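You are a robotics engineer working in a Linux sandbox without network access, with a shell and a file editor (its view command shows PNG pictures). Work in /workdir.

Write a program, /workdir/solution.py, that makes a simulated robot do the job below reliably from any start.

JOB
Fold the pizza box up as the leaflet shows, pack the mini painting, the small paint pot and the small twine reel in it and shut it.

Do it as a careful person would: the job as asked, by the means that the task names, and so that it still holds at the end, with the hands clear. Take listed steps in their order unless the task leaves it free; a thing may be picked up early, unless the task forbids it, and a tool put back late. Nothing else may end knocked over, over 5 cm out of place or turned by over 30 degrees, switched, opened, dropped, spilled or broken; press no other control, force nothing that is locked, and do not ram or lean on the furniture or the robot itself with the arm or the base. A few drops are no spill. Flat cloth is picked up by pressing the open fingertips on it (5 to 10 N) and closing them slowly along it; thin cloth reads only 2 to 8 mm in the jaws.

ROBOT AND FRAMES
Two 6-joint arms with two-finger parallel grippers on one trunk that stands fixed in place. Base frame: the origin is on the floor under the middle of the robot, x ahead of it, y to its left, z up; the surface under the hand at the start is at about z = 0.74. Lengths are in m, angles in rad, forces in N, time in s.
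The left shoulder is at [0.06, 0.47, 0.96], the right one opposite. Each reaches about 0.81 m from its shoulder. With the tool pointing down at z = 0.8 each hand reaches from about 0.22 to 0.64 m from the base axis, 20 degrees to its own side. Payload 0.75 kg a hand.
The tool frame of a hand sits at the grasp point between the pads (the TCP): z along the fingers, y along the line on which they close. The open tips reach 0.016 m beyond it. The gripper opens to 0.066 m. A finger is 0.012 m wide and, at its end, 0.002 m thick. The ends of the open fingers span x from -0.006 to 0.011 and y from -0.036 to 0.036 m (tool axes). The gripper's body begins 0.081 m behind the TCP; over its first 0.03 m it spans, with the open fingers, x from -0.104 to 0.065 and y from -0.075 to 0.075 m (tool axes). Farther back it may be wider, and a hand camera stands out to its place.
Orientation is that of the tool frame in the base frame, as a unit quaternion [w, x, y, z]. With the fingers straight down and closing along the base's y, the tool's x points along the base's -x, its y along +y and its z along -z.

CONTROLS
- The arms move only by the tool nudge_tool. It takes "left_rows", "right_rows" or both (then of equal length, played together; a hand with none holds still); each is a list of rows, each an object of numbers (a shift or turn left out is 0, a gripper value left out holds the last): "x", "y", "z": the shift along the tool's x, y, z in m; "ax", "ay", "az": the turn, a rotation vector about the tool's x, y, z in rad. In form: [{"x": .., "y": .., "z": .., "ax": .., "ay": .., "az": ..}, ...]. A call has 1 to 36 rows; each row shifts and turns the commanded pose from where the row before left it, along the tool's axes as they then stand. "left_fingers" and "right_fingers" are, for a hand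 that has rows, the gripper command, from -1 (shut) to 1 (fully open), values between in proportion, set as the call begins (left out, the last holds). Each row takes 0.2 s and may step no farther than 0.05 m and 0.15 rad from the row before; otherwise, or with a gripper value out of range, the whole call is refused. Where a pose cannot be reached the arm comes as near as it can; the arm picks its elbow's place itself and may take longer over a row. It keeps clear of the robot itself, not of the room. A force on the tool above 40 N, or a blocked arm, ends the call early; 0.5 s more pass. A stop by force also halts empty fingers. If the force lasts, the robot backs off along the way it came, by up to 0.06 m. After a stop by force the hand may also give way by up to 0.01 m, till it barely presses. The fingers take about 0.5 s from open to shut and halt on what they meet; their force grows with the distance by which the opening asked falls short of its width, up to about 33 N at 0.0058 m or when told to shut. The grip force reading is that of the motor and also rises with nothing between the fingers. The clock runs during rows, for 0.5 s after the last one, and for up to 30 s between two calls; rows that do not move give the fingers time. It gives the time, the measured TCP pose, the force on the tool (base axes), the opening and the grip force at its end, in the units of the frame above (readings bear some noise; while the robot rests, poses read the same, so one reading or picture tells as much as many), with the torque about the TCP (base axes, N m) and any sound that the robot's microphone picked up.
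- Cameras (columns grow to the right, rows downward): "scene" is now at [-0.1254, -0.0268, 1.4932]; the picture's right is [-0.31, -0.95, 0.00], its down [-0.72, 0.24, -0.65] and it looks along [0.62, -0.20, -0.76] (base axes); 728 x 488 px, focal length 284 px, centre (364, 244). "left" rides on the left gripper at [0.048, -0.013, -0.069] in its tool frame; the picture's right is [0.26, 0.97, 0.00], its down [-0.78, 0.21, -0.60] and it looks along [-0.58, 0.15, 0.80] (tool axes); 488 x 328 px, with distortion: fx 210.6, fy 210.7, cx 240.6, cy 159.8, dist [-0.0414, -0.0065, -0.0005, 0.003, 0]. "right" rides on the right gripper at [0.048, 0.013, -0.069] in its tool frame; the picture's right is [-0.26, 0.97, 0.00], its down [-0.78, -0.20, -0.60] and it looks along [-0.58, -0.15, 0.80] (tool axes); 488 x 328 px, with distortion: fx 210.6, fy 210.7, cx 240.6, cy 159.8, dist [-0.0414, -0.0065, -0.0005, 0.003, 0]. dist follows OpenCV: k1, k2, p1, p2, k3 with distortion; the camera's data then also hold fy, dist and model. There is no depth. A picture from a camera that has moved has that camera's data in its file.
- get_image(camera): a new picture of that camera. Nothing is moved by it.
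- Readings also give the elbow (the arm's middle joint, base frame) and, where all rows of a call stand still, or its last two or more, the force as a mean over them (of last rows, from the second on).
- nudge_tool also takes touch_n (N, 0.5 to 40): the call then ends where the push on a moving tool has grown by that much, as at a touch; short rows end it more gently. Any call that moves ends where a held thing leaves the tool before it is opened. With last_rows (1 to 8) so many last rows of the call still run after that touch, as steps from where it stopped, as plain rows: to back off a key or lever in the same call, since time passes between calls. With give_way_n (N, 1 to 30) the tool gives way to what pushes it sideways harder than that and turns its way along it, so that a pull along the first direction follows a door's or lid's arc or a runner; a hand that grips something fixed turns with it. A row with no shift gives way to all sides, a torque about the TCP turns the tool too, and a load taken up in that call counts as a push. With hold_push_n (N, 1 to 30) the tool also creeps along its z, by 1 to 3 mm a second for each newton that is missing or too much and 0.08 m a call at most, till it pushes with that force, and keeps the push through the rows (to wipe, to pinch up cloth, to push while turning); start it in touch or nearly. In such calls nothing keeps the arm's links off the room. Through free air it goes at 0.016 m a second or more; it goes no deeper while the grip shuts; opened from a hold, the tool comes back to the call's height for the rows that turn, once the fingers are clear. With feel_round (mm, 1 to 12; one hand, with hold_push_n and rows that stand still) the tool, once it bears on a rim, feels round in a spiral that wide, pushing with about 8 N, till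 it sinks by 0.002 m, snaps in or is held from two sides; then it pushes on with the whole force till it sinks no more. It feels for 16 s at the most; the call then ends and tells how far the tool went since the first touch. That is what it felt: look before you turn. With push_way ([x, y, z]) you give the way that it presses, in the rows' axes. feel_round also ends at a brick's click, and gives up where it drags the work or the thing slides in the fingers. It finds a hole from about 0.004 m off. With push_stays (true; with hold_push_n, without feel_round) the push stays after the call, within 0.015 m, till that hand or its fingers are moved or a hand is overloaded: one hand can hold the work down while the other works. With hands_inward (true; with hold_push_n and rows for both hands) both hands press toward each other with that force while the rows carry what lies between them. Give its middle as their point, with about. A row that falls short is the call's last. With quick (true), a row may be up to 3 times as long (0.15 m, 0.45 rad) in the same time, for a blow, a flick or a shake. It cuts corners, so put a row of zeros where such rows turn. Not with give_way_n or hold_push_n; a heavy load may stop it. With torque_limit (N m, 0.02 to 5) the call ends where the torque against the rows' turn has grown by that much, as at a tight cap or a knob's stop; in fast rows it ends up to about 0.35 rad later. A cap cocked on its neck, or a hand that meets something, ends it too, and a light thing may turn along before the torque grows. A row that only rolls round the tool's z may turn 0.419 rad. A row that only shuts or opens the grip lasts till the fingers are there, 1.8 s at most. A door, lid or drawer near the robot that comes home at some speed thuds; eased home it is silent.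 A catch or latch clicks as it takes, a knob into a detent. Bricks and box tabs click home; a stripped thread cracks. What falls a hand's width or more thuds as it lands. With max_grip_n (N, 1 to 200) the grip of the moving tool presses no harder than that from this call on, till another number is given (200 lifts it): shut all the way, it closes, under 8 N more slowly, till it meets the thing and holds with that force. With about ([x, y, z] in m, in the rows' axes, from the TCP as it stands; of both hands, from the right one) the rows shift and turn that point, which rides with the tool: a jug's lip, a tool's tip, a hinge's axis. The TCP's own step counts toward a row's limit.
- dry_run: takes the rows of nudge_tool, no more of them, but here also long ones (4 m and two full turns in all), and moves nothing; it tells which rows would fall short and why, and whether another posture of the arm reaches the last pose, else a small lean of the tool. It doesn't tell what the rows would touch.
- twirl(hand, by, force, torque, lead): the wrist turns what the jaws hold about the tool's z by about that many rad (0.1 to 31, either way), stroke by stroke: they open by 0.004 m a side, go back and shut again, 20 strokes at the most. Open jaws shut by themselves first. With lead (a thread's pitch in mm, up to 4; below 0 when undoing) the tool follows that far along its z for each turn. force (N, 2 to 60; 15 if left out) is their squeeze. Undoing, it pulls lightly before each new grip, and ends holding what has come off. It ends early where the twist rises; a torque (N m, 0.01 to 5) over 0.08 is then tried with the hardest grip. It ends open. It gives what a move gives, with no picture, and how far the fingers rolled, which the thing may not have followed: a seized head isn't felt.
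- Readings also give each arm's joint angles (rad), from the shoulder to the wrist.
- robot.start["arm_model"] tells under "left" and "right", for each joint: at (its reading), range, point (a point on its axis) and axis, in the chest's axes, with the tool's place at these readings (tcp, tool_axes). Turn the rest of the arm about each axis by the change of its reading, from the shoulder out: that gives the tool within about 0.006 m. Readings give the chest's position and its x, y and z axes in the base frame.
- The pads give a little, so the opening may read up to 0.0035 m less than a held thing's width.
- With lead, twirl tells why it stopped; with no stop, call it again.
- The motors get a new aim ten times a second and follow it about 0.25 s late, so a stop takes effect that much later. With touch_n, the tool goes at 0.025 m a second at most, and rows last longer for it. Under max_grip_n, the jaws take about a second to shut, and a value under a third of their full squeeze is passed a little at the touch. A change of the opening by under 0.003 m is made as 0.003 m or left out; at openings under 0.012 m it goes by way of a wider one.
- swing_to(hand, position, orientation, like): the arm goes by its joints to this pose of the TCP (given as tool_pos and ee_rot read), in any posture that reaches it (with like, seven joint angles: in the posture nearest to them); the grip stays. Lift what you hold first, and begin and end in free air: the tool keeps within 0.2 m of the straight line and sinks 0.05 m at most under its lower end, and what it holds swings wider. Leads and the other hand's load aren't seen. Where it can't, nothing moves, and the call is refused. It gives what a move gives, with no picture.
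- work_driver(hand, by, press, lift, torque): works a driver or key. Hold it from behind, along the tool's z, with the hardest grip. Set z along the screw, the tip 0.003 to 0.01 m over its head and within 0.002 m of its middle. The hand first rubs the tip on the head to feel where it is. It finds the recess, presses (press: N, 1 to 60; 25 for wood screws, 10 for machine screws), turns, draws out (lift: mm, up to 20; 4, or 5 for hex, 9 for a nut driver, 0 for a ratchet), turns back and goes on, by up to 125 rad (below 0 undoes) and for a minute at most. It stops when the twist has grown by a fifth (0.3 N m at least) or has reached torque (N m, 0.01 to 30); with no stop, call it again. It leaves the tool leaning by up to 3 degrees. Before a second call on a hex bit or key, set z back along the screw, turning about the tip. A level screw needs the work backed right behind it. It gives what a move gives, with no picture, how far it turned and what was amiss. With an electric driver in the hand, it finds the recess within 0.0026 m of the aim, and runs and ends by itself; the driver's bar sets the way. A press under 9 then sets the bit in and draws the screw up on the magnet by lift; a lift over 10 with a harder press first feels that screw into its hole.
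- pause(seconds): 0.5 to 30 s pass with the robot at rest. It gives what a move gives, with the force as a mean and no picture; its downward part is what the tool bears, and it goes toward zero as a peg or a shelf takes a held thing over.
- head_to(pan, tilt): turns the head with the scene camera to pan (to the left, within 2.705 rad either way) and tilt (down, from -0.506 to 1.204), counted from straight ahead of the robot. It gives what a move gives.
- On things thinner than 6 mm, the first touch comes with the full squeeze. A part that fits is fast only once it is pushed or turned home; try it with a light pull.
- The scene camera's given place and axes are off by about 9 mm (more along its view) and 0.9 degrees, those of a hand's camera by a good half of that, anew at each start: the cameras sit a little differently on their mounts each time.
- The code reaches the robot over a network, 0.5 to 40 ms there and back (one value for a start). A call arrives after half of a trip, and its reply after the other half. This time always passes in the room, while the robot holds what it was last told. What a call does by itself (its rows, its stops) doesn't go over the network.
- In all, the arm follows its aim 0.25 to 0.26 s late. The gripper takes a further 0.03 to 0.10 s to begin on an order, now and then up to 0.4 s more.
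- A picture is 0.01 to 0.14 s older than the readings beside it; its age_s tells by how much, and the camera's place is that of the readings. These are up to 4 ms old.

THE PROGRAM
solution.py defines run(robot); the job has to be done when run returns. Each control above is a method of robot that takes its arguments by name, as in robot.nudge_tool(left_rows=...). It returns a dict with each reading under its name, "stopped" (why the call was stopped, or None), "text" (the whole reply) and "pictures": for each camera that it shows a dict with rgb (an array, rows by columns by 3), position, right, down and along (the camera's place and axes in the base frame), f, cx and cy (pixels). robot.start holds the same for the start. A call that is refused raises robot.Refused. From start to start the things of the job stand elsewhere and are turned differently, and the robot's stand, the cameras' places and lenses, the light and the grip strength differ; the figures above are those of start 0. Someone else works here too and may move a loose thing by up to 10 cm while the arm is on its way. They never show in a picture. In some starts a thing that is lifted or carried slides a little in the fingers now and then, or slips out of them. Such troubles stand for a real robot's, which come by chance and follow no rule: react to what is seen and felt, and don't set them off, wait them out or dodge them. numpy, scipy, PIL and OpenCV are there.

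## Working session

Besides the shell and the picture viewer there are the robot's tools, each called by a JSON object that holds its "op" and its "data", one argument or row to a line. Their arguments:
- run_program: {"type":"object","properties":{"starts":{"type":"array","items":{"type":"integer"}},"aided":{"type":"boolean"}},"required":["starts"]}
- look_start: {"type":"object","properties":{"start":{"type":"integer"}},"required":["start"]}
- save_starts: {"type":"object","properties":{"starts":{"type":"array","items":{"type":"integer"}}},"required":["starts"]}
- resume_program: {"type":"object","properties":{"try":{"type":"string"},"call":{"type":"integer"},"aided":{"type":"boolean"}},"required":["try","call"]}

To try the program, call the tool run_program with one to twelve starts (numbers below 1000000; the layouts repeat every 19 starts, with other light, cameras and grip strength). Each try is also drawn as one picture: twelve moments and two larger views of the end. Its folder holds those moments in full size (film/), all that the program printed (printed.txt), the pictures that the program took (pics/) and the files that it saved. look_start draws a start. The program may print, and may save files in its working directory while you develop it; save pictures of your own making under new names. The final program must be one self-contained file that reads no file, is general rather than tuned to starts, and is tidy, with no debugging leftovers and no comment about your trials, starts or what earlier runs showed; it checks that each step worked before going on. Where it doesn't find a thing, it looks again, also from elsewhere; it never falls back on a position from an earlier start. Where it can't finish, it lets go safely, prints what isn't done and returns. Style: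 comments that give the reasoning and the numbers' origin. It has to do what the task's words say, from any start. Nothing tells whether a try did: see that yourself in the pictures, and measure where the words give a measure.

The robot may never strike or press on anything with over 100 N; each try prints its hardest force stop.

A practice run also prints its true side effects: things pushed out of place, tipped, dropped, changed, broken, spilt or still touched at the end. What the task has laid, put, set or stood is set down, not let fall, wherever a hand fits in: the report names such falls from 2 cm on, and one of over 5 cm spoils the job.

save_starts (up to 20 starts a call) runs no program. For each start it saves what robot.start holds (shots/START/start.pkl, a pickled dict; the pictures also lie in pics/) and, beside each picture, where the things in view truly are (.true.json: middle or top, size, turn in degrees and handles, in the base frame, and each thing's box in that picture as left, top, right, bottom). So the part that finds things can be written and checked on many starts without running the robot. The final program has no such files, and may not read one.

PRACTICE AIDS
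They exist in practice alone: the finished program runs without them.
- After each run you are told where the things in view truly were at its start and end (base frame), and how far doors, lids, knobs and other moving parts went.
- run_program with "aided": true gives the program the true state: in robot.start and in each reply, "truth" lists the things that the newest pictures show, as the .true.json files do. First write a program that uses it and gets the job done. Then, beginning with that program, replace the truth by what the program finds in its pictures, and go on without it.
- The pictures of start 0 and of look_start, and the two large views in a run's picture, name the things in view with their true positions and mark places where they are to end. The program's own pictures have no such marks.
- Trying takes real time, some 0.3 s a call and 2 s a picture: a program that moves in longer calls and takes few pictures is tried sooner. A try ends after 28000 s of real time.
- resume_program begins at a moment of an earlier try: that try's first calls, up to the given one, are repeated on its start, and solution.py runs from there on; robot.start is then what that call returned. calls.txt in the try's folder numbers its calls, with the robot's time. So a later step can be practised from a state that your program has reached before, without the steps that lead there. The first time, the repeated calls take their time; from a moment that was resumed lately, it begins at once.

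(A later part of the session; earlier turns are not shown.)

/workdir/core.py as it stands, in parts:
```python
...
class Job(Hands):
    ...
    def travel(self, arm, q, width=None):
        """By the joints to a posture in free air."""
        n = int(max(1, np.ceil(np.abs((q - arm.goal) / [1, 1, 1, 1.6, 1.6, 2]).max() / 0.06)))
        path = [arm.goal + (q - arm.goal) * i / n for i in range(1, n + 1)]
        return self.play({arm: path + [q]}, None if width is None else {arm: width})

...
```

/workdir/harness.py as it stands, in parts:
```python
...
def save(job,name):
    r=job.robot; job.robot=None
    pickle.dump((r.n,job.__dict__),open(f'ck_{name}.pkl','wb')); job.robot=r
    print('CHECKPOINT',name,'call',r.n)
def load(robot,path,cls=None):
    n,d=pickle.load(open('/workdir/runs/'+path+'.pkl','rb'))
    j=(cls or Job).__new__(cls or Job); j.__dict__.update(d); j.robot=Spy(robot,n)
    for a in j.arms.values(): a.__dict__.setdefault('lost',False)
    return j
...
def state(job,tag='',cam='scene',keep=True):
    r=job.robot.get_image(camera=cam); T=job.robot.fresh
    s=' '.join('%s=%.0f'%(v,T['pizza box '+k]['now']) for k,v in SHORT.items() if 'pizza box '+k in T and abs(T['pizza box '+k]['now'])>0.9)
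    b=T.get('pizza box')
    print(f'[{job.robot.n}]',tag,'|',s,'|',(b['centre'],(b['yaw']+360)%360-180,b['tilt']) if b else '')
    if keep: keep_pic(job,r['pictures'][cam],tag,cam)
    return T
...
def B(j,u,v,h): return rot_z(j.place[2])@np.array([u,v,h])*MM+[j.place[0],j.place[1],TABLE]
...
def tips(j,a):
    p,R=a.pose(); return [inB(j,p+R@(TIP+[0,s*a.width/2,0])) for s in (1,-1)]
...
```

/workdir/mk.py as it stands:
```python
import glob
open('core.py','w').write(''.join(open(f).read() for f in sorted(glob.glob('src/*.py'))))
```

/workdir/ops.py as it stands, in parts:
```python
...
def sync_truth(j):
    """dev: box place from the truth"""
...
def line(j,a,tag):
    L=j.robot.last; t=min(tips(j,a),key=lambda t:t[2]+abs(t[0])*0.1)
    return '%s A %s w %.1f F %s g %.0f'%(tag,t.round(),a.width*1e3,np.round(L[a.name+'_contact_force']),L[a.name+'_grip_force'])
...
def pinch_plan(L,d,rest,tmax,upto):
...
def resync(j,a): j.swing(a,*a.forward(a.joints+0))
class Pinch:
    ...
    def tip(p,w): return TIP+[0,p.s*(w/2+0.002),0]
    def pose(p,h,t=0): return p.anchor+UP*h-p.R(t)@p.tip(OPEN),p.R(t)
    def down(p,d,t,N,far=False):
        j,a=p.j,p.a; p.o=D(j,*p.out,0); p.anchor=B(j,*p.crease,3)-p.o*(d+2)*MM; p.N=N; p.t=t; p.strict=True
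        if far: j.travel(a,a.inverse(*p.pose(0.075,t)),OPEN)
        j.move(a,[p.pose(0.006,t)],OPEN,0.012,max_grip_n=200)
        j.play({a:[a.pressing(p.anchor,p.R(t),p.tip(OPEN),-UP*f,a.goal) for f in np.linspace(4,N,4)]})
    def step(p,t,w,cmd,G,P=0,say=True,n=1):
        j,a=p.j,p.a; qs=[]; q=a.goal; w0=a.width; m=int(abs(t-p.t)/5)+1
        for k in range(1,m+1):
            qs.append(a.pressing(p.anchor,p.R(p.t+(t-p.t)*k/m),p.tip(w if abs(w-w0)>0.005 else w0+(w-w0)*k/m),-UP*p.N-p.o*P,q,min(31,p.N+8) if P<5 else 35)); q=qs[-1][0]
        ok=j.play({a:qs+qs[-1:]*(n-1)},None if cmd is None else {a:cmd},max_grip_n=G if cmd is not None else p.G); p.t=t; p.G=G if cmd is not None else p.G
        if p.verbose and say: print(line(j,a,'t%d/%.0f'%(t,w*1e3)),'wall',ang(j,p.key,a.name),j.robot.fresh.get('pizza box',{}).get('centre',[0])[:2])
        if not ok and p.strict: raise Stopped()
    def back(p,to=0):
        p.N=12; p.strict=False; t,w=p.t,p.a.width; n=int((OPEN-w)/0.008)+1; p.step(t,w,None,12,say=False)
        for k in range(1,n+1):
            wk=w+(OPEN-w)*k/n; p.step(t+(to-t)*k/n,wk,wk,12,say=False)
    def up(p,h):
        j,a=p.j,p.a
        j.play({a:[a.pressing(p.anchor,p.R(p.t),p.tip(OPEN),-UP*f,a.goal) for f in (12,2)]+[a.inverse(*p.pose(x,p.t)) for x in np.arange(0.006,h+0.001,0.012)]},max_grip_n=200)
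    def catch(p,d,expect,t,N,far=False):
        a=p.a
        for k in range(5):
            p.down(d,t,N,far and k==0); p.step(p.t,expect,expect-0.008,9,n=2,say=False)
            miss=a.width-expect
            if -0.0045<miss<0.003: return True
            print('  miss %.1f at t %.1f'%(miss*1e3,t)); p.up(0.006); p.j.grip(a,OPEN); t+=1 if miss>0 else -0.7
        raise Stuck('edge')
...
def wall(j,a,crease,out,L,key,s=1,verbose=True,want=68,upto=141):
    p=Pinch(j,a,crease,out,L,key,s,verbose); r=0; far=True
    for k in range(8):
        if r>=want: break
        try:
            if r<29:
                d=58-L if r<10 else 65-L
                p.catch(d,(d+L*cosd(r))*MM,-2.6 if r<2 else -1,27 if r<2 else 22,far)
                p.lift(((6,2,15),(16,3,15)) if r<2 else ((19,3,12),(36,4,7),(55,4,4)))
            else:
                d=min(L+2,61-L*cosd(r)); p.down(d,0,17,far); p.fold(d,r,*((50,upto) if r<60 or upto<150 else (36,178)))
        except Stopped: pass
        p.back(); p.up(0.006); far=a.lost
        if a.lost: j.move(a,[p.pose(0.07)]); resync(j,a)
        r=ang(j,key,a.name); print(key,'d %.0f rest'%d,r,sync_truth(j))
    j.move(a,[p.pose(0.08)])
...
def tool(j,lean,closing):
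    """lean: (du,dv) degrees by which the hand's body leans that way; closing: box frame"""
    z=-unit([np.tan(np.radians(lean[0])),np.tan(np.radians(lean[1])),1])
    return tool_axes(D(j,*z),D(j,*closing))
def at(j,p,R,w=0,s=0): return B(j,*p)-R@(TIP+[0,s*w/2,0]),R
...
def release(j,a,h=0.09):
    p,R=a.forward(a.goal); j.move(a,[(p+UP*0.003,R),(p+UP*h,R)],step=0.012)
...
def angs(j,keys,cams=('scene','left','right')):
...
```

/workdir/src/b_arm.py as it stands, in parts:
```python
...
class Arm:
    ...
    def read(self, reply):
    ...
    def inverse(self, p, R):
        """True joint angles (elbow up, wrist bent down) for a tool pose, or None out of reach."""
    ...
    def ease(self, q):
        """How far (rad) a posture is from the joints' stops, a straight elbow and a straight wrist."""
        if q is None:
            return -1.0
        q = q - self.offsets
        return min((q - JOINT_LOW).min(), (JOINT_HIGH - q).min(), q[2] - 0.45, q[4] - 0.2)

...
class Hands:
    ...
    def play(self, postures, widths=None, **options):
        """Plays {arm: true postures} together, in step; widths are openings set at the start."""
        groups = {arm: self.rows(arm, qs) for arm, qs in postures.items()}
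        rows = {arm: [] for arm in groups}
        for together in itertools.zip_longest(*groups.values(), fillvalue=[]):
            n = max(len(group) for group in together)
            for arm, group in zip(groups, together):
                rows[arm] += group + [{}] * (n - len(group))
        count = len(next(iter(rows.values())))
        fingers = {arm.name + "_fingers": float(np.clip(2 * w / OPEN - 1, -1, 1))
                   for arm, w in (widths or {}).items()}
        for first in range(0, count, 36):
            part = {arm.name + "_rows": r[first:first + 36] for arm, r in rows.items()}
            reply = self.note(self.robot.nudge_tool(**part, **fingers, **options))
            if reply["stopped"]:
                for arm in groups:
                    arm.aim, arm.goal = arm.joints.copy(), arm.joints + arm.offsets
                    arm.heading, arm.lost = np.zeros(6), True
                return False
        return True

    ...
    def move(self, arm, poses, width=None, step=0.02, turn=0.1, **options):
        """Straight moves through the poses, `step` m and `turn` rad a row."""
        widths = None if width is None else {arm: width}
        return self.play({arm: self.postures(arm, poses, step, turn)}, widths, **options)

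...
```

```bash
cd /workdir; cat >> ops.py <<'EOF'

def flatten2(j,a,crease,out,L,key,s=1,rest=74,steps=((36,22,0),(28,22,0),(18,22,8),(8,22,16),(3,22,22))):
    p=Pinch(j,a,crease,out,L,key,s,False); d=L+2
    p.anchor=B(j,*crease,3)-p.o*(d-7+2)*MM
    j.travel(a,a.inverse(*p.pose(0.075)),OPEN); j.move(a,[p.pose(0.022)],step=0.012)
    try:
        p.down(d,0,17)
        for t,w,th in pinch_plan(L,d,rest,36,150): p.step(t,max(w*MM,a.width-0.009),max(0,w*MM-0.001),12,P=2)
        for t,w,f in steps:
            p.N=24; p.step(t,w*MM,w*MM,15,P=3); print(line(j,a,'t%d/%d'%(t,w)),angs(j,[key],(a.name,'scene')),j.robot.fresh.get('pizza box',{}).get('centre'))
    except Stopped: pass
    p.back(); p.up(0.006); p.anchor+=p.o*0.004; j.move(a,[p.pose(0.08)])
    if a.lost: resync(j,a)
    print(key,'rest',angs(j,[key],(a.name,'scene')),sync_truth(j))
EOF
cat > solution.py <<'EOF'
import sys; sys.path.insert(0,'/workdir')
from ops import *
def run(robot):
    j=load(robot,'052_start12/ck_pressed'); a=j.arms['right']; l=j.arms['left']
    j.travel(l,l.inverse(PARK['left']+[0,-0.15,0],DOWN)); release(j,a); print(sync_truth(j))
    wall(j,a,(87,-250),(1,0),40,'fW',1,False,60); state(j,'fW'); save(j,'fW1')
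    flatten2(j,a,(87,-250),(1,0),40,'fW',1); state(j,'fW'); save(j,'fW')
    wall(j,a,(-87,-250),(-1,0),40,'nW',-1,False,60); state(j,'nW'); save(j,'nW1')
    flatten2(j,a,(-87,-250),(-1,0),40,'nW',-1); state(j,'nW'); save(j,'nW')
    wall(j,a,(0,-327.4),(0,-1),40.2,'P',-1,False,55,120); state(j,'P'); save(j,'P')
EOF
```

```text
(no output)
```

{"op": "resume_program", "data": {
  "try": "052_start12",
  "call": 477,
  "aided": true
}}

```text
start 12: the program crashed; ended at 892 s after 288 calls; force stops 0; side effects: none; picture: runs/053_start12/film.png
truly, at the start (base frame, m): pizza box middle [0.368, -0.109, 0.741], turned 165.0 degrees; mini painting middle [0.455, 0.193, 0.752], turned -92.0 degrees; pizza box inside top [0.367, -0.11, 0.743], turned 165.0 degrees; small paint pot middle [0.365, 0.197, 0.754], turned -92.0 degrees; small twine reel middle [0.288, 0.199, 0.754], turned -92.0 degrees; pizza box right side middle [0.256, -0.079, 0.741], turned to 0.0 degrees (shut 90.0, open 0.0); pizza box right front ear middle [0.287, 0.039, 0.741], turned to -0.0 degrees (shut 90.0, open 0.0); pizza box front wall middle [0.399, 0.008, 0.741], turned to -0.0 degrees (shut 90.0, open 0.0); pizza box right back ear middle [0.226, -0.196, 0.741], turned to 0.0 degrees (shut 90.0, open 0.0); pizza box wall top middle [0.406, 0.034, 0.741], turned to -0.0 degrees (shut 90.0, open 0.0); pizza box inner wall middle [0.412, 0.06, 0.741], turned to 0.0 degrees (shut 90.0, open 0.0); pizza box back wall middle [0.337, -0.226, 0.741], turned to -0.0 degrees (shut 90.0, open 0.0); pizza box left side middle [0.48, -0.138, 0.741], turned to 0.0 degrees (shut 90.0, open 0.0); pizza box left front ear middle [0.511, -0.02, 0.741], turned to -0.0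 degrees (shut 90.0, open 0.0); pizza box left back ear middle [0.449, -0.255, 0.741], turned to 0.0 degrees (shut 90.0, open 0.0); kit tray middle [0.375, 0.196, 0.745], turned -92.0 degrees
truly, at the end (base frame, m): pizza box middle [0.384, -0.121, 0.741], turned 178.0 degrees; mini painting middle [0.455, 0.193, 0.752], turned -92.0 degrees; pizza box inside top [0.384, -0.123, 0.743], turned 178.0 degrees; small paint pot middle [0.365, 0.197, 0.754], turned -92.0 degrees; small twine reel middle [0.288, 0.199, 0.754], turned -92.0 degrees; pizza box right lid wing middle [0.27, -0.357, 0.742], turned to 0.2 degrees (shut 90.0, open 0.0); pizza box lid middle [0.376, -0.357, 0.742], turned to -0.0 degrees (shut 90.0, open 0.0); pizza box right back ear middle [0.316, -0.212, 0.765], turned to 90.5 degrees (shut 90.0, open 0.0); pizza box lid flap middle [0.372, -0.468, 0.742], turned to 0.1 degrees (shut 90.0, open 0.0); pizza box back wall middle [0.38, -0.242, 0.742], turned to 0.0 degrees (shut 90.0, open 0.0); pizza box left lid wing middle [0.482, -0.364, 0.742], turned to -0.0 degrees (shut 90.0, open 0.0); pizza box left back ear middle [0.446, -0.216, 0.766], turned to 90.8 degrees (shut 90.0, open 0.0); pizza box right side middle [0.292, -0.118, 0.766], turned to 90.0 degrees (shut 90.0, open 0.0); pizza box left side middle [0.476, -0.124, 0.766], turned to 88.9 degrees (shut 90.0, open 0.0); kit tray middle [0.375, 0.196, 0.745], turned -92.0 degrees; pizza box inner wall middle [0.387, -0.032, 0.767], turned to 96.6 degrees (shut 90.0, open 0.0)
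truly, parts that move: pizza box right side turns from 90 (shut) to 0 (open) degrees: 0 at the start, 0 to 90 on the way, 90 at the end; pizza box right front ear turns from 90 (shut) to 0 (open) degrees: -0 at the start, -0 to -0 on the way, -0 at the end; pizza box front wall turns from 90 (shut) to 0 (open) degrees: -0 at the start, -0 to 89.9 on the way, 89.4 at the end; pizza box right back ear turns from 90 (shut) to 0 (open) degrees: 0 at the start, 0 to 90.8 on the way, 90.5 at the end; pizza box wall top turns from 90 (shut) to 0 (open) degrees: -0 at the start, -0 to 82.9 on the way, 82.4 at the end; pizza box inner wall turns from 90 (shut) to 0 (open) degrees: 0 at the start, 0 to 105.2 on the way, 96.6 at the end; pizza box back wall turns from 90 (shut) to 0 (open) degrees: -0 at the start, -0.2 to 5.3 on the way, 0 at the end; pizza box left side turns from 90 (shut) to 0 (open) degrees: 0 at the start, 0 to 88.9 on the way, 88.9 at the end
[ 384.  -121.    -1.7]
  miss -6.8 at t -2.6
fW d 18 rest 0.3 [ 384. -121.   -2.]
fW d 18 rest 0.3 [ 384. -121.   -2.]
fW d 18 rest 0.3 [ 384. -121.   -2.]
fW d 18 rest 0.2 [ 384. -121.   -2.]
fW d 18 rest 0.0 [ 384. -121.   -2.]
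  miss -6.8 at t -2.6
  miss -5.0 at t -3.3
  miss -6.8 at t -4.0
fW d 18 rest -0.0 [ 384. -121.   -2.]
fW d 18 rest -0.0 [ 384. -121.   -2.]
  miss -6.8 at t -2.6
fW d 18 rest -0.0 [ 384. -121.   -2.]
[611] fW | fS=89 nS=90 fBE=91 nBE=90 | ([0.384, -0.121, 0.741], -2.0, 0)
CHECKPOINT fW1 call 611
t36/22 A [  25. -243.    9.] w 21.7 F [2. 0. 2.] g 0 fW=-0 [0.384, -0.121, 0.741]
t28/22 A [  27. -243.    7.] w 21.7 F [-1. -0. -3.] g 0 fW=-0 [0.384, -0.121, 0.741]
t18/22 A [  28. -251.   12.] w 21.7 F [-5. -2.  2.] g 0 fW=-0 [0.384, -0.121, 0.741]
t8/22 A [  29. -247.   13.] w 21.7 F [-6. -1.  2.] g 0 fW=-0 [0.384, -0.121, 0.741]
t3/22 A [  31. -245.   13.] w 21.7 F [-6. -2.  2.] g 0 fW=-0 [0.384, -0.121, 0.741]
fW rest fW=-0 [ 384. -121.   -2.]
[642] fW | fS=89 nS=90 fBE=91 nBE=90 | ([0.384, -0.121, 0.741], -2.0, 0)
CHECKPOINT fW call 642
  miss -7.5 at t -2.6
  miss -7.5 at t -3.3
  miss -7.2 at t -4.0
  miss -7.2 at t -4.7
nW d 18 rest 0.2 [ 384. -121.   -2.]
nW d 18 rest 0.2 [ 384. -121.   -2.]
  miss -6.5 at t -2.6
  miss -7.5 at t -3.3
  miss -7.2 at t -4.0
  miss -7.2 at t -4.7
nW d 18 rest 0.2 [ 384. -121.   -2.]
  miss -6.8 at t -2.6
nW d 18 rest 0.2 [ 384. -121.   -2.]
  miss -7.2 at t -2.6
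  miss -6.5 at t -3.3
  miss -6.8 at t -4.0
  miss -6.8 at t -4.7
  miss -6.8 at t -5.4
Traceback (most recent call last):
  File "solution.py", line 8, in run
    wall(j,a,(-87,-250),(-1,0),40,'nW',-1,False,60); state(j,'nW'); save(j,'nW1')
    ~~~~^^^^^^^^^^^^^^^^^^^^^^^^^^^^^^^^^^^^^^^^^^^
  File "/workdir/ops.py", line 79, in wall
    p.catch(d,(d+L*cosd(r))*MM,-2.6 if r<2 else -1,27 if r<2 else 22,far)
    ~~~~~~~^^^^^^^^^^^^^^^^^^^^^^^^^^^^^^^^^^^^^^^^^^^^^^^^^^^^^^^^^^^^^^
  File "/workdir/ops.py", line 63, in catch
    raise Stuck('edge')
core.Stuck: edge
```

```bash
cd /workdir; sed -i 's/                for arm in groups:\n                    arm.aim/X/' src/b_arm.py; python3 - <<'EOF'
s=open('src/b_arm.py').read()
s=s.replace("""                for arm in groups:
                    arm.aim, arm.goal""","""                for arm in self.arms.values():      # a stop resets both hands' commands
                    arm.aim, arm.goal""")
open('src/b_arm.py','w').write(s)
s=open('solution.py').read()
s=s.replace("release(j,a); print","release(j,a); resync(j,a); print")
open('solution.py','w').write(s)
s=open('ops.py').read()
s=s.replace("""    for k in range(8):
        if r>=want""","""    for k in range(5):
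        if r>=want""")
open('ops.py','w').write(s)
EOF
python3 mk.py
```

```text
(no output)
```

{"op": "resume_program", "data": {
  "try": "052_start12",
  "call": 477,
  "aided": true
}}

```text
start 12: the program ran to its end; ended at 885 s after 295 calls; force stops 8, the hardest at 55 N; side effects: none; picture: runs/054_start12/film.png
truly, at the start (base frame, m): pizza box middle [0.368, -0.109, 0.741], turned 165.0 degrees; mini painting middle [0.455, 0.193, 0.752], turned -92.0 degrees; pizza box inside top [0.367, -0.11, 0.743], turned 165.0 degrees; small paint pot middle [0.365, 0.197, 0.754], turned -92.0 degrees; small twine reel middle [0.288, 0.199, 0.754], turned -92.0 degrees; pizza box right side middle [0.256, -0.079, 0.741], turned to 0.0 degrees (shut 90.0, open 0.0); pizza box right front ear middle [0.287, 0.039, 0.741], turned to -0.0 degrees (shut 90.0, open 0.0); pizza box front wall middle [0.399, 0.008, 0.741], turned to -0.0 degrees (shut 90.0, open 0.0); pizza box right back ear middle [0.226, -0.196, 0.741], turned to 0.0 degrees (shut 90.0, open 0.0); pizza box wall top middle [0.406, 0.034, 0.741], turned to -0.0 degrees (shut 90.0, open 0.0); pizza box inner wall middle [0.412, 0.06, 0.741], turned to 0.0 degrees (shut 90.0, open 0.0); pizza box back wall middle [0.337, -0.226, 0.741], turned to -0.0 degrees (shut 90.0, open 0.0); pizza box left side middle [0.48, -0.138, 0.741], turned to 0.0 degrees (shut 90.0, open 0.0); pizza box left front ear middle [0.511, -0.02, 0.741], turned to -0.0 degrees (shut 90.0, open 0.0); pizza box left back ear middle [0.449, -0.255, 0.741], turned to 0.0 degrees (shut 90.0, open 0.0); kit tray middle [0.375, 0.196, 0.745], turned -92.0 degrees
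truly, at the end (base frame, m): pizza box middle [0.403, -0.133, 0.742], turned -180.0 degrees; mini painting middle [0.455, 0.193, 0.752], turned -92.0 degrees; pizza box inside top [0.403, -0.134, 0.743], turned -180.0 degrees; small paint pot middle [0.365, 0.197, 0.754], turned -92.0 degrees; small twine reel middle [0.288, 0.199, 0.754], turned -92.0 degrees; pizza box lid flap middle [0.404, -0.48, 0.742], turned to 1.1 degrees (shut 90.0, open 0.0); pizza box lid middle [0.404, -0.369, 0.741], turned to 0.0 degrees (shut 90.0, open 0.0); pizza box right lid wing middle [0.298, -0.372, 0.742], turned to 0.7 degrees (shut 90.0, open 0.0); pizza box left lid wing middle [0.51, -0.372, 0.742], turned to 1.9 degrees (shut 90.0, open 0.0); pizza box back wall middle [0.403, -0.253, 0.742], turned to -0.0 degrees (shut 90.0, open 0.0); pizza box right back ear middle [0.339, -0.226, 0.766], turned to 90.4 degrees (shut 90.0, open 0.0); pizza box left back ear middle [0.468, -0.225, 0.766], turned to 90.7 degrees (shut 90.0, open 0.0); kit tray middle [0.375, 0.196, 0.745], turned -92.0 degrees; pizza box right side middle [0.311, -0.133, 0.766], turned to 89.9 degrees (shut 90.0, open 0.0); pizza box left side middle [0.495, -0.132, 0.766], turned to 88.8 degrees (shut 90.0, open 0.0); yellow t-shirt middle [0.515, 0.455, 0.762], its own corners (two of the hem, then the upper outer ends) [[0.566, 0.478, 0.743], [0.511, 0.449, 0.742], [0.483, 0.517, 0.741], [0.559, 0.34, 0.741]], the middle of its top edge [0.47, 0.42, 0.742], 22% lying open
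truly, parts that move: pizza box right side turns from 90 (shut) to 0 (open) degrees: 0 at the start, 0 to 90 on the way, 89.9 at the end; pizza box right front ear turns from 90 (shut) to 0 (open) degrees: -0 at the start, -0 to 89.6 on the way, 89.6 at the end; pizza box front wall turns from 90 (shut) to 0 (open) degrees: -0 at the start, -0 to 89.4 on the way, 89.4 at the end; pizza box right back ear turns from 90 (shut) to 0 (open) degrees: 0 at the start, 0 to 90.5 on the way, 90.4 at the end; pizza box wall top turns from 90 (shut) to 0 (open) degrees: -0 at the start, -0 to 82.5 on the way, 82.5 at the end; pizza box inner wall turns from 90 (shut) to 0 (open) degrees: 0 at the start, 0 to 96.6 on the way, 96.6 at the end; pizza box back wall turns from 90 (shut) to 0 (open) degrees: -0 at the start, -0.1 to -0 on the way, -0 at the end; pizza box left side turns from 90 (shut) to 0 (open) degrees: 0 at the start, 0 to 88.9 on the way, 88.8 at the end
t t -3.3
   [731] right hand out of reach, approached as far as the arm can: row 1 (row 1: joint 6 at its end (1 is at the shoulder); short by 0.006 m and 0.035 rad)
   [732] right hand out of reach, approached as far as the arm can: row 1 (row 1: joint 6 at its end (1 is at the shoulder); short by 0.007 m and 0.052 rad)
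   [736] STOPPED stopped in row 2 (right hand): the force on the tool passed its limit at 44 N (the readings are from after the stop); the commanded pose is now the measured one
   [737] right hand out of reach, approached as far as the arm can: row 2 (row 2: joint 6 at its end (1 is at the shoulder); short by 0.001 m and 0.052 rad)
P d 18 rest 1.3 [ 402. -128.    0.]
   [742] right hand out of reach, approached as far as the arm can: row 1 (row 1: joint 6 at its end (1 is at the shoulder); short by 0.01 m and 0.017 rad)
   [744] STOPPED stopped in row 3 (right hand): the force on the tool passed its limit at 51 N (the readings are from after the stop); the commanded pose is now the measured one
   [746] right hand out of reach, approached as far as the arm can: row 1 (row 1: joint 6 at its end (1 is at the shoulder); short by 0.008 m and 0.087 rad)
   [747] right hand out of reach, approached as far as the arm can: row 1 (row 1: joint 6 at its end (1 is at the shoulder); short by 0.006 m and 0.052 rad)
   [750] STOPPED stopped in row 2 (right hand): the force on the tool passed its limit at 40 N (the readings are from after the stop); the commanded pose is now the measured one
   [751] right hand out of reach, approached as far as the arm can: row 2 (row 2: joint 6 at its end (1 is at the shoulder); short by 0.002 m and 0.105 rad)
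P d 18 rest 1.2 [ 403. -129.    0.]
   [761] right hand out of reach, approached as far as the arm can: row 1 (row 1: joint 6 at its end (1 is at the shoulder); short by 0.008 m and 0.087 rad)
   [762] right hand out of reach, approached as far as the arm can: row 1 (row 1: joint 6 at its end (1 is at the shoulder); short by 0.005 m and 0.052 rad)
   [765] STOPPED stopped in row 2 (right hand): the force on the tool passed its limit at 48 N (the readings are from after the stop); the commanded pose is now the measured one
P d 18 rest 1.1 [ 403. -133.    0.]
   [771] right hand out of reach, approached as far as the arm can: row 1 (row 1: joint 6 at its end (1 is at the shoulder); short by 0.014 m and 0.052 rad)
[772] P | fS=89 nS=90 fBE=91 nBE=90 fW=2 P=1 | ([0.403, -0.133, 0.742], 0.0, 0)
CHECKPOINT P call 772
```

```bash
cd /workdir; cut -c1-150 runs/054_start12/printed.txt | grep -v "out of reach" | head -60
```

```text
[ 384.  -121.    -1.7]
fW d 18 rest 0.2 [ 382. -121.   -2.]
fW d 18 rest 0.3 [ 381. -120.   -2.]
fW d 18 rest 0.5 [ 378. -119.   -3.]
fW d 18 rest 2.1 [ 376. -119.   -3.]
fW d 18 rest 2.6 [ 373. -119.   -3.]
[545] fW | fS=89 nS=90 fBE=91 nBE=90 fW=3 | ([0.373, -0.119, 0.742], -3.0, 0)
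CHECKPOINT fW1 call 545
t36/22 A [  44. -250.    4.] w 22.0 F [ 7. -0. 17.] g 0 fW=2 [0.373, -0.12, 0.742]
t28/22 A [  43. -250.    4.] w 23.2 F [-1. -4. 12.] g 0 fW=2 [0.371, -0.12, 0.742]
t18/22 A [  43. -250.    3.] w 22.6 F [-1.  2. 14.] g 0 fW=2 [0.371, -0.12, 0.742]
t8/22 A [  42. -250.    3.] w 22.6 F [-0.  0. 12.] g 0 fW=2 [0.371, -0.121, 0.742]
t3/22 A [  42. -251.    4.] w 22.9 F [-6. -0. 16.] g 0 fW=2 [0.371, -0.121, 0.742]
fW rest fW=2 [ 403. -126.    1.]
[576] fW | fS=89 nS=90 fBE=91 nBE=90 fW=2 | ([0.403, -0.126, 0.742], 1.0, 0)
CHECKPOINT fW call 576
nW d 18 rest 0.7 [ 403. -126.    1.]
  miss -6.8 at t -2.6
nW d 18 rest 0.7 [ 403. -126.    1.]
nW d 18 rest 0.7 [ 403. -126.    1.]
  miss -6.5 at t -2.6
nW d 18 rest 0.7 [ 403. -126.    1.]
nW d 18 rest 0.7 [ 403. -126.    1.]
[654] nW | fS=89 nS=90 fBE=91 nBE=90 T=82 fW=2 | ([0.403, -0.126, 0.742], 1.0, 0)
CHECKPOINT nW1 call 654
t36/22 A [ -30. -252.    5.] w 21.7 F [-12.  -2.  20.] g 0 nW=1 [0.404, -0.126, 0.742]
t28/22 A [ -29. -252.    4.] w 22.3 F [ 2.  2. 12.] g 0 nW=1 [0.406, -0.126, 0.742]
t18/22 A [ -29. -251.    4.] w 23.6 F [6. 3. 6.] g 0 nW=1 [0.406, -0.126, 0.742]
t8/22 A [ -36. -253.    4.] w 21.1 F [ 8.  3. -1.] g 0 nW=1 [0.404, -0.127, 0.742]
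t3/22 A [ -41. -254.    4.] w 21.1 F [ 7.  2. -3.] g 0 nW=1 [0.403, -0.128, 0.742]
nW rest nW=1 [ 403. -128.    0.]
[685] nW | fS=89 nS=90 nFE=90 fBE=91 nBE=90 fW=2 | ([0.403, -0.128, 0.742], 0.0, 0)
CHECKPOINT nW call 685
   [696] STOPPED stopped in row 2 (right hand): the force on the tool passed its limit at 40 N (the readings are from after the stop); the commanded p
P d 18 rest 1.4 [ 403. -128.    0.]
   [704] STOPPED stopped in row 4 (right hand): the force on the tool passed its limit at 41 N (the readings are from after the stop); the commanded p
   [711] STOPPED stopped in row 2 (right hand): the force on the tool passed its limit at 44 N (the readings are from after the stop); the commanded p
P d 18 rest 1.3 [ 403. -128.    0.]
   [719] STOPPED stopped in row 4 (right hand): the force on the tool passed its limit at 55 N (the readings are from after the stop); the commanded p
  miss -5.3 at t -2.6
  miss -5.6 at t -3.3
   [736] STOPPED stopped in row 2 (right hand): the force on the tool passed its limit at 44 N (the readings are from after the stop); the commanded p
P d 18 rest 1.3 [ 402. -128.    0.]
   [744] STOPPED stopped in row 3 (right hand): the force on the tool passed its limit at 51 N (the readings are from after the stop); the commanded p
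   [750] STOPPED stopped in row 2 (right hand): the force on the tool passed its limit at 40 N (the readings are from after the stop); the commanded p
P d 18 rest 1.2 [ 403. -129.    0.]
   [765] STOPPED stopped in row 2 (right hand): the force on the tool passed its limit at 48 N (the readings are from after the stop); the commanded p
P d 18 rest 1.1 [ 403. -133.    0.]
[772] P | fS=89 nS=90 fBE=91 nBE=90 fW=2 P=1 | ([0.403, -0.133, 0.742], 0.0, 0)
CHECKPOINT P call 772
```

```bash
cd /workdir; cat > solution.py <<'EOF'
import sys; sys.path.insert(0,'/workdir')
from ops import *
def run(robot):
    j=load(robot,'052_start12/ck_pressed'); a=j.arms['right']; l=j.arms['left']
    j.travel(l,l.inverse(PARK['left']+[0,-0.15,0],DOWN)); release(j,a); resync(j,a); print(sync_truth(j))
    j.travel(a,a.inverse(*at(j,(80,-250,80),tool(j,(0,0),(-1,0,0)))),OPEN); save(j,'over')
    def say(tag):
        print(tag,[t.round(1) for t in tips(j,a)],'w %.1f'%(a.width*1e3),np.round(j.robot.last['right_contact_force']),j.robot.last['right_grip_force'],angs(j,['fW'],('right','scene')),np.round(j.robot.last['right_ft_torque'],2))
    for t0,N,G,P in ((-2.6,27,15,2),(-3.5,30,20,5)):
        p=Pinch(j,a,(87,-250),(1,0),40,'fW',1,False)
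        try:
            p.down(18,t0,N); say('down'); p.step(p.t,0.058,0.05,9,n=2); say('catch')
            for t in (0,4,8,12,16,22):
                p.step(t,a.width-0.001,a.width-0.006,G,P=P); say(t)
        except Stopped: pass
        p.back(); p.up(0.006); say('rest'); sync_truth(j)
        if a.lost: j.move(a,[p.pose(0.07)]); resync(j,a)
EOF
```

```text
(no output)
```

{"op": "resume_program", "data": {
  "try": "052_start12",
  "call": 477,
  "aided": true
}}

```text
start 12: the program ran to its end; ended at 638 s after 54 calls; force stops 0; side effects: none; picture: runs/055_start12/film.png
truly, at the start (base frame, m): pizza box middle [0.368, -0.109, 0.741], turned 165.0 degrees; mini painting middle [0.455, 0.193, 0.752], turned -92.0 degrees; pizza box inside top [0.367, -0.11, 0.743], turned 165.0 degrees; small paint pot middle [0.365, 0.197, 0.754], turned -92.0 degrees; small twine reel middle [0.288, 0.199, 0.754], turned -92.0 degrees; pizza box right side middle [0.256, -0.079, 0.741], turned to 0.0 degrees (shut 90.0, open 0.0); pizza box right front ear middle [0.287, 0.039, 0.741], turned to -0.0 degrees (shut 90.0, open 0.0); pizza box front wall middle [0.399, 0.008, 0.741], turned to -0.0 degrees (shut 90.0, open 0.0); pizza box right back ear middle [0.226, -0.196, 0.741], turned to 0.0 degrees (shut 90.0, open 0.0); pizza box wall top middle [0.406, 0.034, 0.741], turned to -0.0 degrees (shut 90.0, open 0.0); pizza box inner wall middle [0.412, 0.06, 0.741], turned to 0.0 degrees (shut 90.0, open 0.0); pizza box back wall middle [0.337, -0.226, 0.741], turned to -0.0 degrees (shut 90.0, open 0.0); pizza box left side middle [0.48, -0.138, 0.741], turned to 0.0 degrees (shut 90.0, open 0.0); pizza box left front ear middle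 [0.511, -0.02, 0.741], turned to -0.0 degrees (shut 90.0, open 0.0); pizza box left back ear middle [0.449, -0.255, 0.741], turned to 0.0 degrees (shut 90.0, open 0.0); kit tray middle [0.375, 0.196, 0.745], turned -92.0 degrees
truly, at the end (base frame, m): pizza box middle [0.373, -0.12, 0.742], turned 178.0 degrees; mini painting middle [0.455, 0.193, 0.752], turned -92.0 degrees; pizza box inside top [0.373, -0.122, 0.743], turned 178.0 degrees; small paint pot middle [0.365, 0.197, 0.754], turned -92.0 degrees; small twine reel middle [0.288, 0.199, 0.754], turned -92.0 degrees; pizza box left lid wing middle [0.47, -0.363, 0.743], turned to 5.9 degrees (shut 90.0, open 0.0); pizza box lid middle [0.364, -0.356, 0.741], turned to 0.1 degrees (shut 90.0, open 0.0); pizza box lid flap middle [0.36, -0.467, 0.742], turned to 0.2 degrees (shut 90.0, open 0.0); pizza box left back ear middle [0.435, -0.215, 0.766], turned to 90.8 degrees (shut 90.0, open 0.0); pizza box back wall middle [0.369, -0.241, 0.742], turned to -0.1 degrees (shut 90.0, open 0.0); pizza box right lid wing middle [0.259, -0.355, 0.742], turned to 0.4 degrees (shut 90.0, open 0.0); pizza box right back ear middle [0.305, -0.21, 0.766], turned to 90.4 degrees (shut 90.0, open 0.0); pizza box left side middle [0.465, -0.123, 0.766], turned to 88.9 degrees (shut 90.0, open 0.0); box leaflet middle [0.643, -0.112, 0.873], turned -87.0 degrees; pizza box right side middle [0.282, -0.116, 0.766], turned to 90.0 degrees (shut 90.0, open 0.0); kit tray middle [0.375, 0.196, 0.745], turned -92.0 degrees
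truly, parts that move: pizza box right side turns from 90 (shut) to 0 (open) degrees: 0 at the start, 0 to 90 on the way, 90 at the end; pizza box right front ear turns from 90 (shut) to 0 (open) degrees: -0 at the start, -0 to -0 on the way, -0 at the end; pizza box front wall turns from 90 (shut) to 0 (open) degrees: -0 at the start, -0 to 89.4 on the way, 89.4 at the end; pizza box right back ear turns from 90 (shut) to 0 (open) degrees: 0 at the start, 0 to 90.5 on the way, 90.4 at the end; pizza box wall top turns from 90 (shut) to 0 (open) degrees: -0 at the start, -0 to 82.4 on the way, 82.4 at the end; pizza box inner wall turns from 90 (shut) to 0 (open) degrees: 0 at the start, 0 to 96.6 on the way, 96.6 at the end; pizza box back wall turns from 90 (shut) to 0 (open) degrees: -0 at the start, -0.2 to -0 on the way, -0.1 at the end; pizza box left side turns from 90 (shut) to 0 (open) degrees: 0 at the start, 0 to 88.9 on the way, 88.9 at the end
[ 384.  -121.    -1.7]
CHECKPOINT over call 482
down [array([  69.4, -251.4,    3.2]), array([ 135.4, -251.5,    0.6])] w 66.0 [-7. -2. 31.] 0.3 fW=0 [-0.1  0.9 -0.1]
catch [array([  69.8, -251.2,    3. ]), array([ 128. , -251.3,    0.9])] w 58.3 [ 1. -2. 22.] 4.8 fW=0 [-0.1  0.4  0.1]
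0 [array([  69.8, -251.1,    3.2]), array([ 127.5, -251.2,    3.5])] w 57.7 [ 9.  1. 20.] 12.8 fW=4 [-0.1  0.9 -0. ]
4 [array([  69.7, -251.4,    3.5]), array([ 126.8, -251.5,    7.5])] w 57.3 [12.  1. 18.] 15.7 fW=9 [-0.   0.8 -0.1]
8 [array([  68.8, -251. ,    3.5]), array([ 125.3, -251.2,   11.2])] w 57.0 [13.  2. 17.] 14.3 fW=14 [ 0.   0.8 -0.1]
12 [array([  69. , -251.2,    3.5]), array([ 119.5, -251.3,   13.4])] w 51.5 [10.  3. 18.] 0.2 fW=0 [-0.   0.5 -0.1]
16 [array([  68.5, -251.2,    3.6]), array([ 112.5, -251.4,   15.4])] w 45.6 [12.  3. 15.] 0.0 fW=0 [-0.   0.3 -0.2]
22 [array([  68.2, -251.1,    3.7]), array([ 105.5, -251.2,   18.2])] w 40.0 [ 9.  5. 17.] 0.0 fW=0 [-0.1  0.3 -0.2]
rest [array([  67.8, -250.2,    7.8]), array([ 133.8, -250.4,    7.5])] w 66.0 [-0. -0. -6.] 0.0 fW=0 [ 0.1 -0.2 -0. ]
down [array([  70.2, -250.5,    3.8]), array([ 133.6, -250.9,    0.4])] w 63.5 [-14.  -2.  32.] 0.1 fW=0 [-0.2 -0.7 -0.1]
catch [array([  74.1, -250.6,    3.2]), array([ 127.6, -250.8,    0.8])] w 53.6 [ 4.  2. 25.] 5.0 fW=0 [-0.1  1.  -0.1]
0 [array([  68.6, -251. ,    3.4]), array([ 121.6, -251.3,    3.3])] w 53.0 [14.  2. 19.] 19.1 fW=4 [ 0.1  0.7 -0.1]
4 [array([  66.9, -251.2,    3.4]), array([ 119.5, -251.6,    6.4])] w 52.7 [13.  2. 19.] 17.6 fW=8 [ 0.   0.7 -0.1]
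8 [array([  64.9, -251.5,    3.4]), array([ 117. , -251.8,    9.5])] w 52.4 [15.  2. 20.] 17.2 fW=13 [ 0.   0.7 -0.2]
12 [array([  63.4, -251.5,    3.2]), array([ 114.7, -251.9,   12.8])] w 52.1 [15.  2. 21.] 15.9 fW=18 [ 0.   0.6 -0.2]
16 [array([  63.4, -251.5,    3.5]), array([ 113.2, -251.8,   16.6])] w 51.5 [15.  3. 24.] 14.2 fW=24 [-0.1  0.7 -0.2]
22 [array([  65. , -251.6,    3.5]), array([ 105.9, -251.8,   18.7])] w 43.7 [ 9.  3. 24.] 0.0 fW=6 [-0.   0.4 -0.2]
rest [array([  69.3, -250.6,    9.9]), array([ 135. , -250.1,    9.8])] w 65.7 [ 1.  0. -6.] 0.2 fW=6 [ 0.1 -0.2 -0. ]
```

```bash
cd /workdir; cat > solution.py <<'EOF'
import sys; sys.path.insert(0,'/workdir')
from ops import *
def run(robot):
    j=load(robot,'055_start12/ck_over'); a=j.arms['right']; l=j.arms['left']
    def say(tag,key=None):
        print(tag,[t.round(1).tolist() for t in tips(j,a)],'w %.1f'%(a.width*1e3),np.round(j.robot.last['right_contact_force']),j.robot.last['right_grip_force'],angs(j,[key],('right','scene')) if key else '',((a.aim-a.joints)*1e3).round())
    for crease,out,key in (((87,-250),(1,0),'fW'),((-87,-250),(-1,0),'nW'),((0,-327.4),(0,-1),'P')):
        best=[]
        for s in (1,-1):
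            p=Pinch(j,a,crease,out,40,key,s,False); p.anchor=B(j,*crease,3)-p.o*0.02; best.append((min(a.ease(a.inverse(*p.pose(0,t))) for t in (0,25,50)),s))
        print(best); p=Pinch(j,a,crease,out,40,key,max(best)[1],False)
        try:
            p.down(18,-3,28,True); say('down'); p.step(p.t,0.058,0.05,9,n=2); say('catch')
            p.step(18,a.width-0.003,a.width-0.014,22,P=6); say(18,key)
        except Stopped: pass
        p.back(); p.up(0.006); say('rest',key); print(sync_truth(j))
        j.move(a,[p.pose(0.08)])
        if a.lost: resync(j,a)
    save(j,'one')
EOF
```

```text
(no output)
```

{"op": "resume_program", "data": {
  "try": "055_start12",
  "call": 482,
  "aided": true
}}

```text
start 12: the program ran to its end; ended at 655 s after 42 calls; force stops 1, the hardest at 48 N; side effects: none; picture: runs/056_start12/film.png
truly, at the start (base frame, m): pizza box middle [0.368, -0.109, 0.741], turned 165.0 degrees; mini painting middle [0.455, 0.193, 0.752], turned -92.0 degrees; pizza box inside top [0.367, -0.11, 0.743], turned 165.0 degrees; small paint pot middle [0.365, 0.197, 0.754], turned -92.0 degrees; small twine reel middle [0.288, 0.199, 0.754], turned -92.0 degrees; pizza box right side middle [0.256, -0.079, 0.741], turned to 0.0 degrees (shut 90.0, open 0.0); pizza box right front ear middle [0.287, 0.039, 0.741], turned to -0.0 degrees (shut 90.0, open 0.0); pizza box front wall middle [0.399, 0.008, 0.741], turned to -0.0 degrees (shut 90.0, open 0.0); pizza box right back ear middle [0.226, -0.196, 0.741], turned to 0.0 degrees (shut 90.0, open 0.0); pizza box wall top middle [0.406, 0.034, 0.741], turned to -0.0 degrees (shut 90.0, open 0.0); pizza box inner wall middle [0.412, 0.06, 0.741], turned to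 0.0 degrees (shut 90.0, open 0.0); pizza box back wall middle [0.337, -0.226, 0.741], turned to -0.0 degrees (shut 90.0, open 0.0); pizza box left side middle [0.48, -0.138, 0.741], turned to 0.0 degrees (shut 90.0, open 0.0); pizza box left front ear middle [0.511, -0.02, 0.741], turned to -0.0 degrees (shut 90.0, open 0.0); pizza box left back ear middle [0.449, -0.255, 0.741], turned to 0.0 degrees (shut 90.0, open 0.0); kit tray middle [0.375, 0.196, 0.745], turned -92.0 degrees
truly, at the end (base frame, m): pizza box middle [0.39, -0.108, 0.742], turned 176.0 degrees; mini painting middle [0.455, 0.193, 0.752], turned -92.0 degrees; pizza box inside top [0.39, -0.109, 0.743], turned 176.0 degrees; small paint pot middle [0.365, 0.197, 0.754], turned -92.0 degrees; small twine reel middle [0.288, 0.199, 0.754], turned -92.0 degrees; pizza box lid flap middle [0.368, -0.454, 0.742], turned to 0.8 degrees (shut 90.0, open 0.0); pizza box lid middle [0.375, -0.344, 0.741], turned to 0.1 degrees (shut 90.0, open 0.0); pizza box left lid wing middle [0.481, -0.354, 0.744], turned to 8.0 degrees (shut 90.0, open 0.0); pizza box right lid wing middle [0.27, -0.34, 0.743], turned to 4.1 degrees (shut 90.0, open 0.0); pizza box back wall middle [0.383, -0.228, 0.742], turned to -0.1 degrees (shut 90.0, open 0.0); pizza box left back ear middle [0.449, -0.205, 0.766], turned to 90.8 degrees (shut 90.0, open 0.0); pizza box right back ear middle [0.32, -0.196, 0.766], turned to 90.4 degrees (shut 90.0, open 0.0); kit tray middle [0.375, 0.196, 0.745], turned -92.0 degrees; yellow t-shirt middle [0.515, 0.455, 0.762], its own corners (two of the hem, then the upper outer ends) [[0.566, 0.478, 0.743], [0.511, 0.449, 0.742], [0.483, 0.517, 0.741], [0.559, 0.34, 0.741]], the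 middle of its top edge [0.47, 0.42, 0.742], 22% lying open; pizza box left side middle [0.482, -0.114, 0.766], turned to 88.9 degrees (shut 90.0, open 0.0); pizza box right side middle [0.299, -0.102, 0.766], turned to 90.0 degrees (shut 90.0, open 0.0)
truly, parts that move: pizza box right side turns from 90 (shut) to 0 (open) degrees: 0 at the start, 0 to 90 on the way, 90 at the end; pizza box right front ear turns from 90 (shut) to 0 (open) degrees: -0 at the start, -0 to -0 on the way, -0 at the end; pizza box front wall turns from 90 (shut) to 0 (open) degrees: -0 at the start, -0 to 89.4 on the way, 89.4 at the end; pizza box right back ear turns from 90 (shut) to 0 (open) degrees: 0 at the start, 0 to 90.5 on the way, 90.4 at the end; pizza box wall top turns from 90 (shut) to 0 (open) degrees: -0 at the start, -0 to 82.4 on the way, 82.4 at the end; pizza box inner wall turns from 90 (shut) to 0 (open) degrees: 0 at the start, 0 to 96.6 on the way, 96.6 at the end; pizza box back wall turns from 90 (shut) to 0 (open) degrees: -0 at the start, -0.1 to -0 on the way, -0.1 at the end; pizza box left side turns from 90 (shut) to 0 (open) degrees: 0 at the start, 0 to 88.9 on the way, 88.9 at the end
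[(np.float64(0.0004961450549613722), 1), (np.float64(-0.007659506549269501), -1)]
down [[70.1, -250.7, 3.1], [133.9, -251.0, 0.3]] w 63.9 [-8. -2. 38.] 0.0  [ -1.  32.   8.   5. -19.  -9.]
catch [[71.1, -250.8, 3.0], [129.9, -251.0, 0.5]] w 58.9 [ 2.  0. 25.] 3.2  [  3.  14.  20.   5. -22.  -4.]
18 [[64.7, -251.8, 3.4], [110.9, -252.2, 16.7]] w 48.0 [10.  2. 21.] 0.1 fW=8 [ 8. 20. 34. -0.  0. -6.]
rest [[70.0, -250.5, 9.3], [135.7, -250.3, 9.4]] w 65.7 [ 2.  1. -4.] 0.0 fW=8 [ -0. -31. -11.   1.   3.   4.]
[ 379. -120.   -2.]
[(np.float64(0.16503307185037636), 1), (np.float64(0.1699505656566241), -1)]
down [[-138.1, -250.7, 0.1], [-72.4, -250.5, 2.8]] w 65.7 [-1.  2. 20.] 0.0  [-4. 20. 12. -2.  3.  4.]
catch [[-129.7, -251.0, 0.5], [-73.0, -250.4, 2.8]] w 56.7 [-4. -0. 20.] 4.9  [-6. 19.  5.  1.  3.  7.]
   [501] STOPPED stopped in row 5 (right hand): the force on the tool passed its limit at 48 N (the readings are from after the stop); the commanded pose is now the measured one
rest [[-131.9, -250.5, 7.6], [-66.0, -249.8, 11.0]] w 66.0 [ 5.  2. -7.] 0.0 nW=4 [-13.  -6. -24.  69.  59. -70.]
[ 387. -122.   -3.]
[(np.float64(0.3213471089061202), 1), (np.float64(0.0160211510111834), -1)]
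down [[-1.8, -310.4, 3.8], [-1.9, -376.0, 0.4]] w 65.7 [-1.  1. 32.] 0.0  [ 1. 27.  7. -4. -5. -4.]
catch [[-1.6, -319.2, 3.1], [-1.7, -375.9, 0.5]] w 56.7 [-2. -5. 27.] 5.4  [26. 25.  5.  9. -2. 11.]
18 [[-3.9, -311.3, 3.6], [-3.9, -350.4, 15.6]] w 40.9 [-9. -8. 24.] 0.1 P=1 [ 32.  25. -12.   1. -12.   6.]
rest [[-3.9, -309.0, 8.1], [-3.8, -375.0, 8.1]] w 66.0 [ 3.  0. -6.] 0.1 P=1 [ -4. -24.  -4.   3.  -3.  -2.]
[ 390. -108.   -4.]
CHECKPOINT one call 524
```

```bash
cd /workdir; python3 - <<'EOF'
s=open('ops.py').read()
s=s.replace("def step(p,t,w,cmd,G,P=0,say=True,n=1):","def step(p,t,w,cmd,G,P=0,say=True,n=1,rate=5,most=None):")
s=s.replace("m=int(abs(t-p.t)/5)+1","m=int(abs(t-p.t)/rate)+1")
s=s.replace("q,min(31,p.N+8) if P<5 else 35))","q,most or min(31,p.N+8)))")
open('ops.py','w').write(s)
EOF
cat > solution.py <<'EOF'
import sys; sys.path.insert(0,'/workdir')
from ops import *
def run(robot):
    j=load(robot,'055_start12/ck_over'); a=j.arms['right']; l=j.arms['left']
    def say(tag,key=None):
        print(tag,[t.round(1).tolist() for t in tips(j,a)],'w %.1f'%(a.width*1e3),np.round(j.robot.last['right_contact_force']),j.robot.last['right_grip_force'],angs(j,[key],('right','scene')) if key else '',((a.aim-a.joints)*1e3).round())
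    for crease,out,key in (((87,-250),(1,0),'fW'),((-87,-250),(-1,0),'nW'),((0,-327.4),(0,-1),'P')):
        best=[]
        for s in (1,-1):
            p=Pinch(j,a,crease,out,40,key,s,False); p.anchor=B(j,*crease,3)-p.o*0.02; best.append((min(a.ease(a.inverse(*p.pose(0,t))) for t in (0,25,50)),s))
        p=Pinch(j,a,crease,out,40,key,max(best)[1],False)
        try:
            p.down(19,-3,26,True); say('down'); p.step(p.t,0.059,0.051,9,n=2); say('catch')
            P,R=a.pose(); p.anchor[:2]=(P+R@p.tip(a.width))[:2]
            p.step(p.t,a.width,a.width-0.012,20,P=4,n=2); say('squeeze')
            for t in (6,12,17): p.step(t,a.width-0.0005,None,20,P=4,rate=1.5); say(t,key)
        except Stopped: pass
        p.back(); p.up(0.006); say('rest',key); print(sync_truth(j))
        j.move(a,[p.pose(0.08)])
        if a.lost: resync(j,a)
    save(j,'one')
EOF
```

```text
(no output)
```

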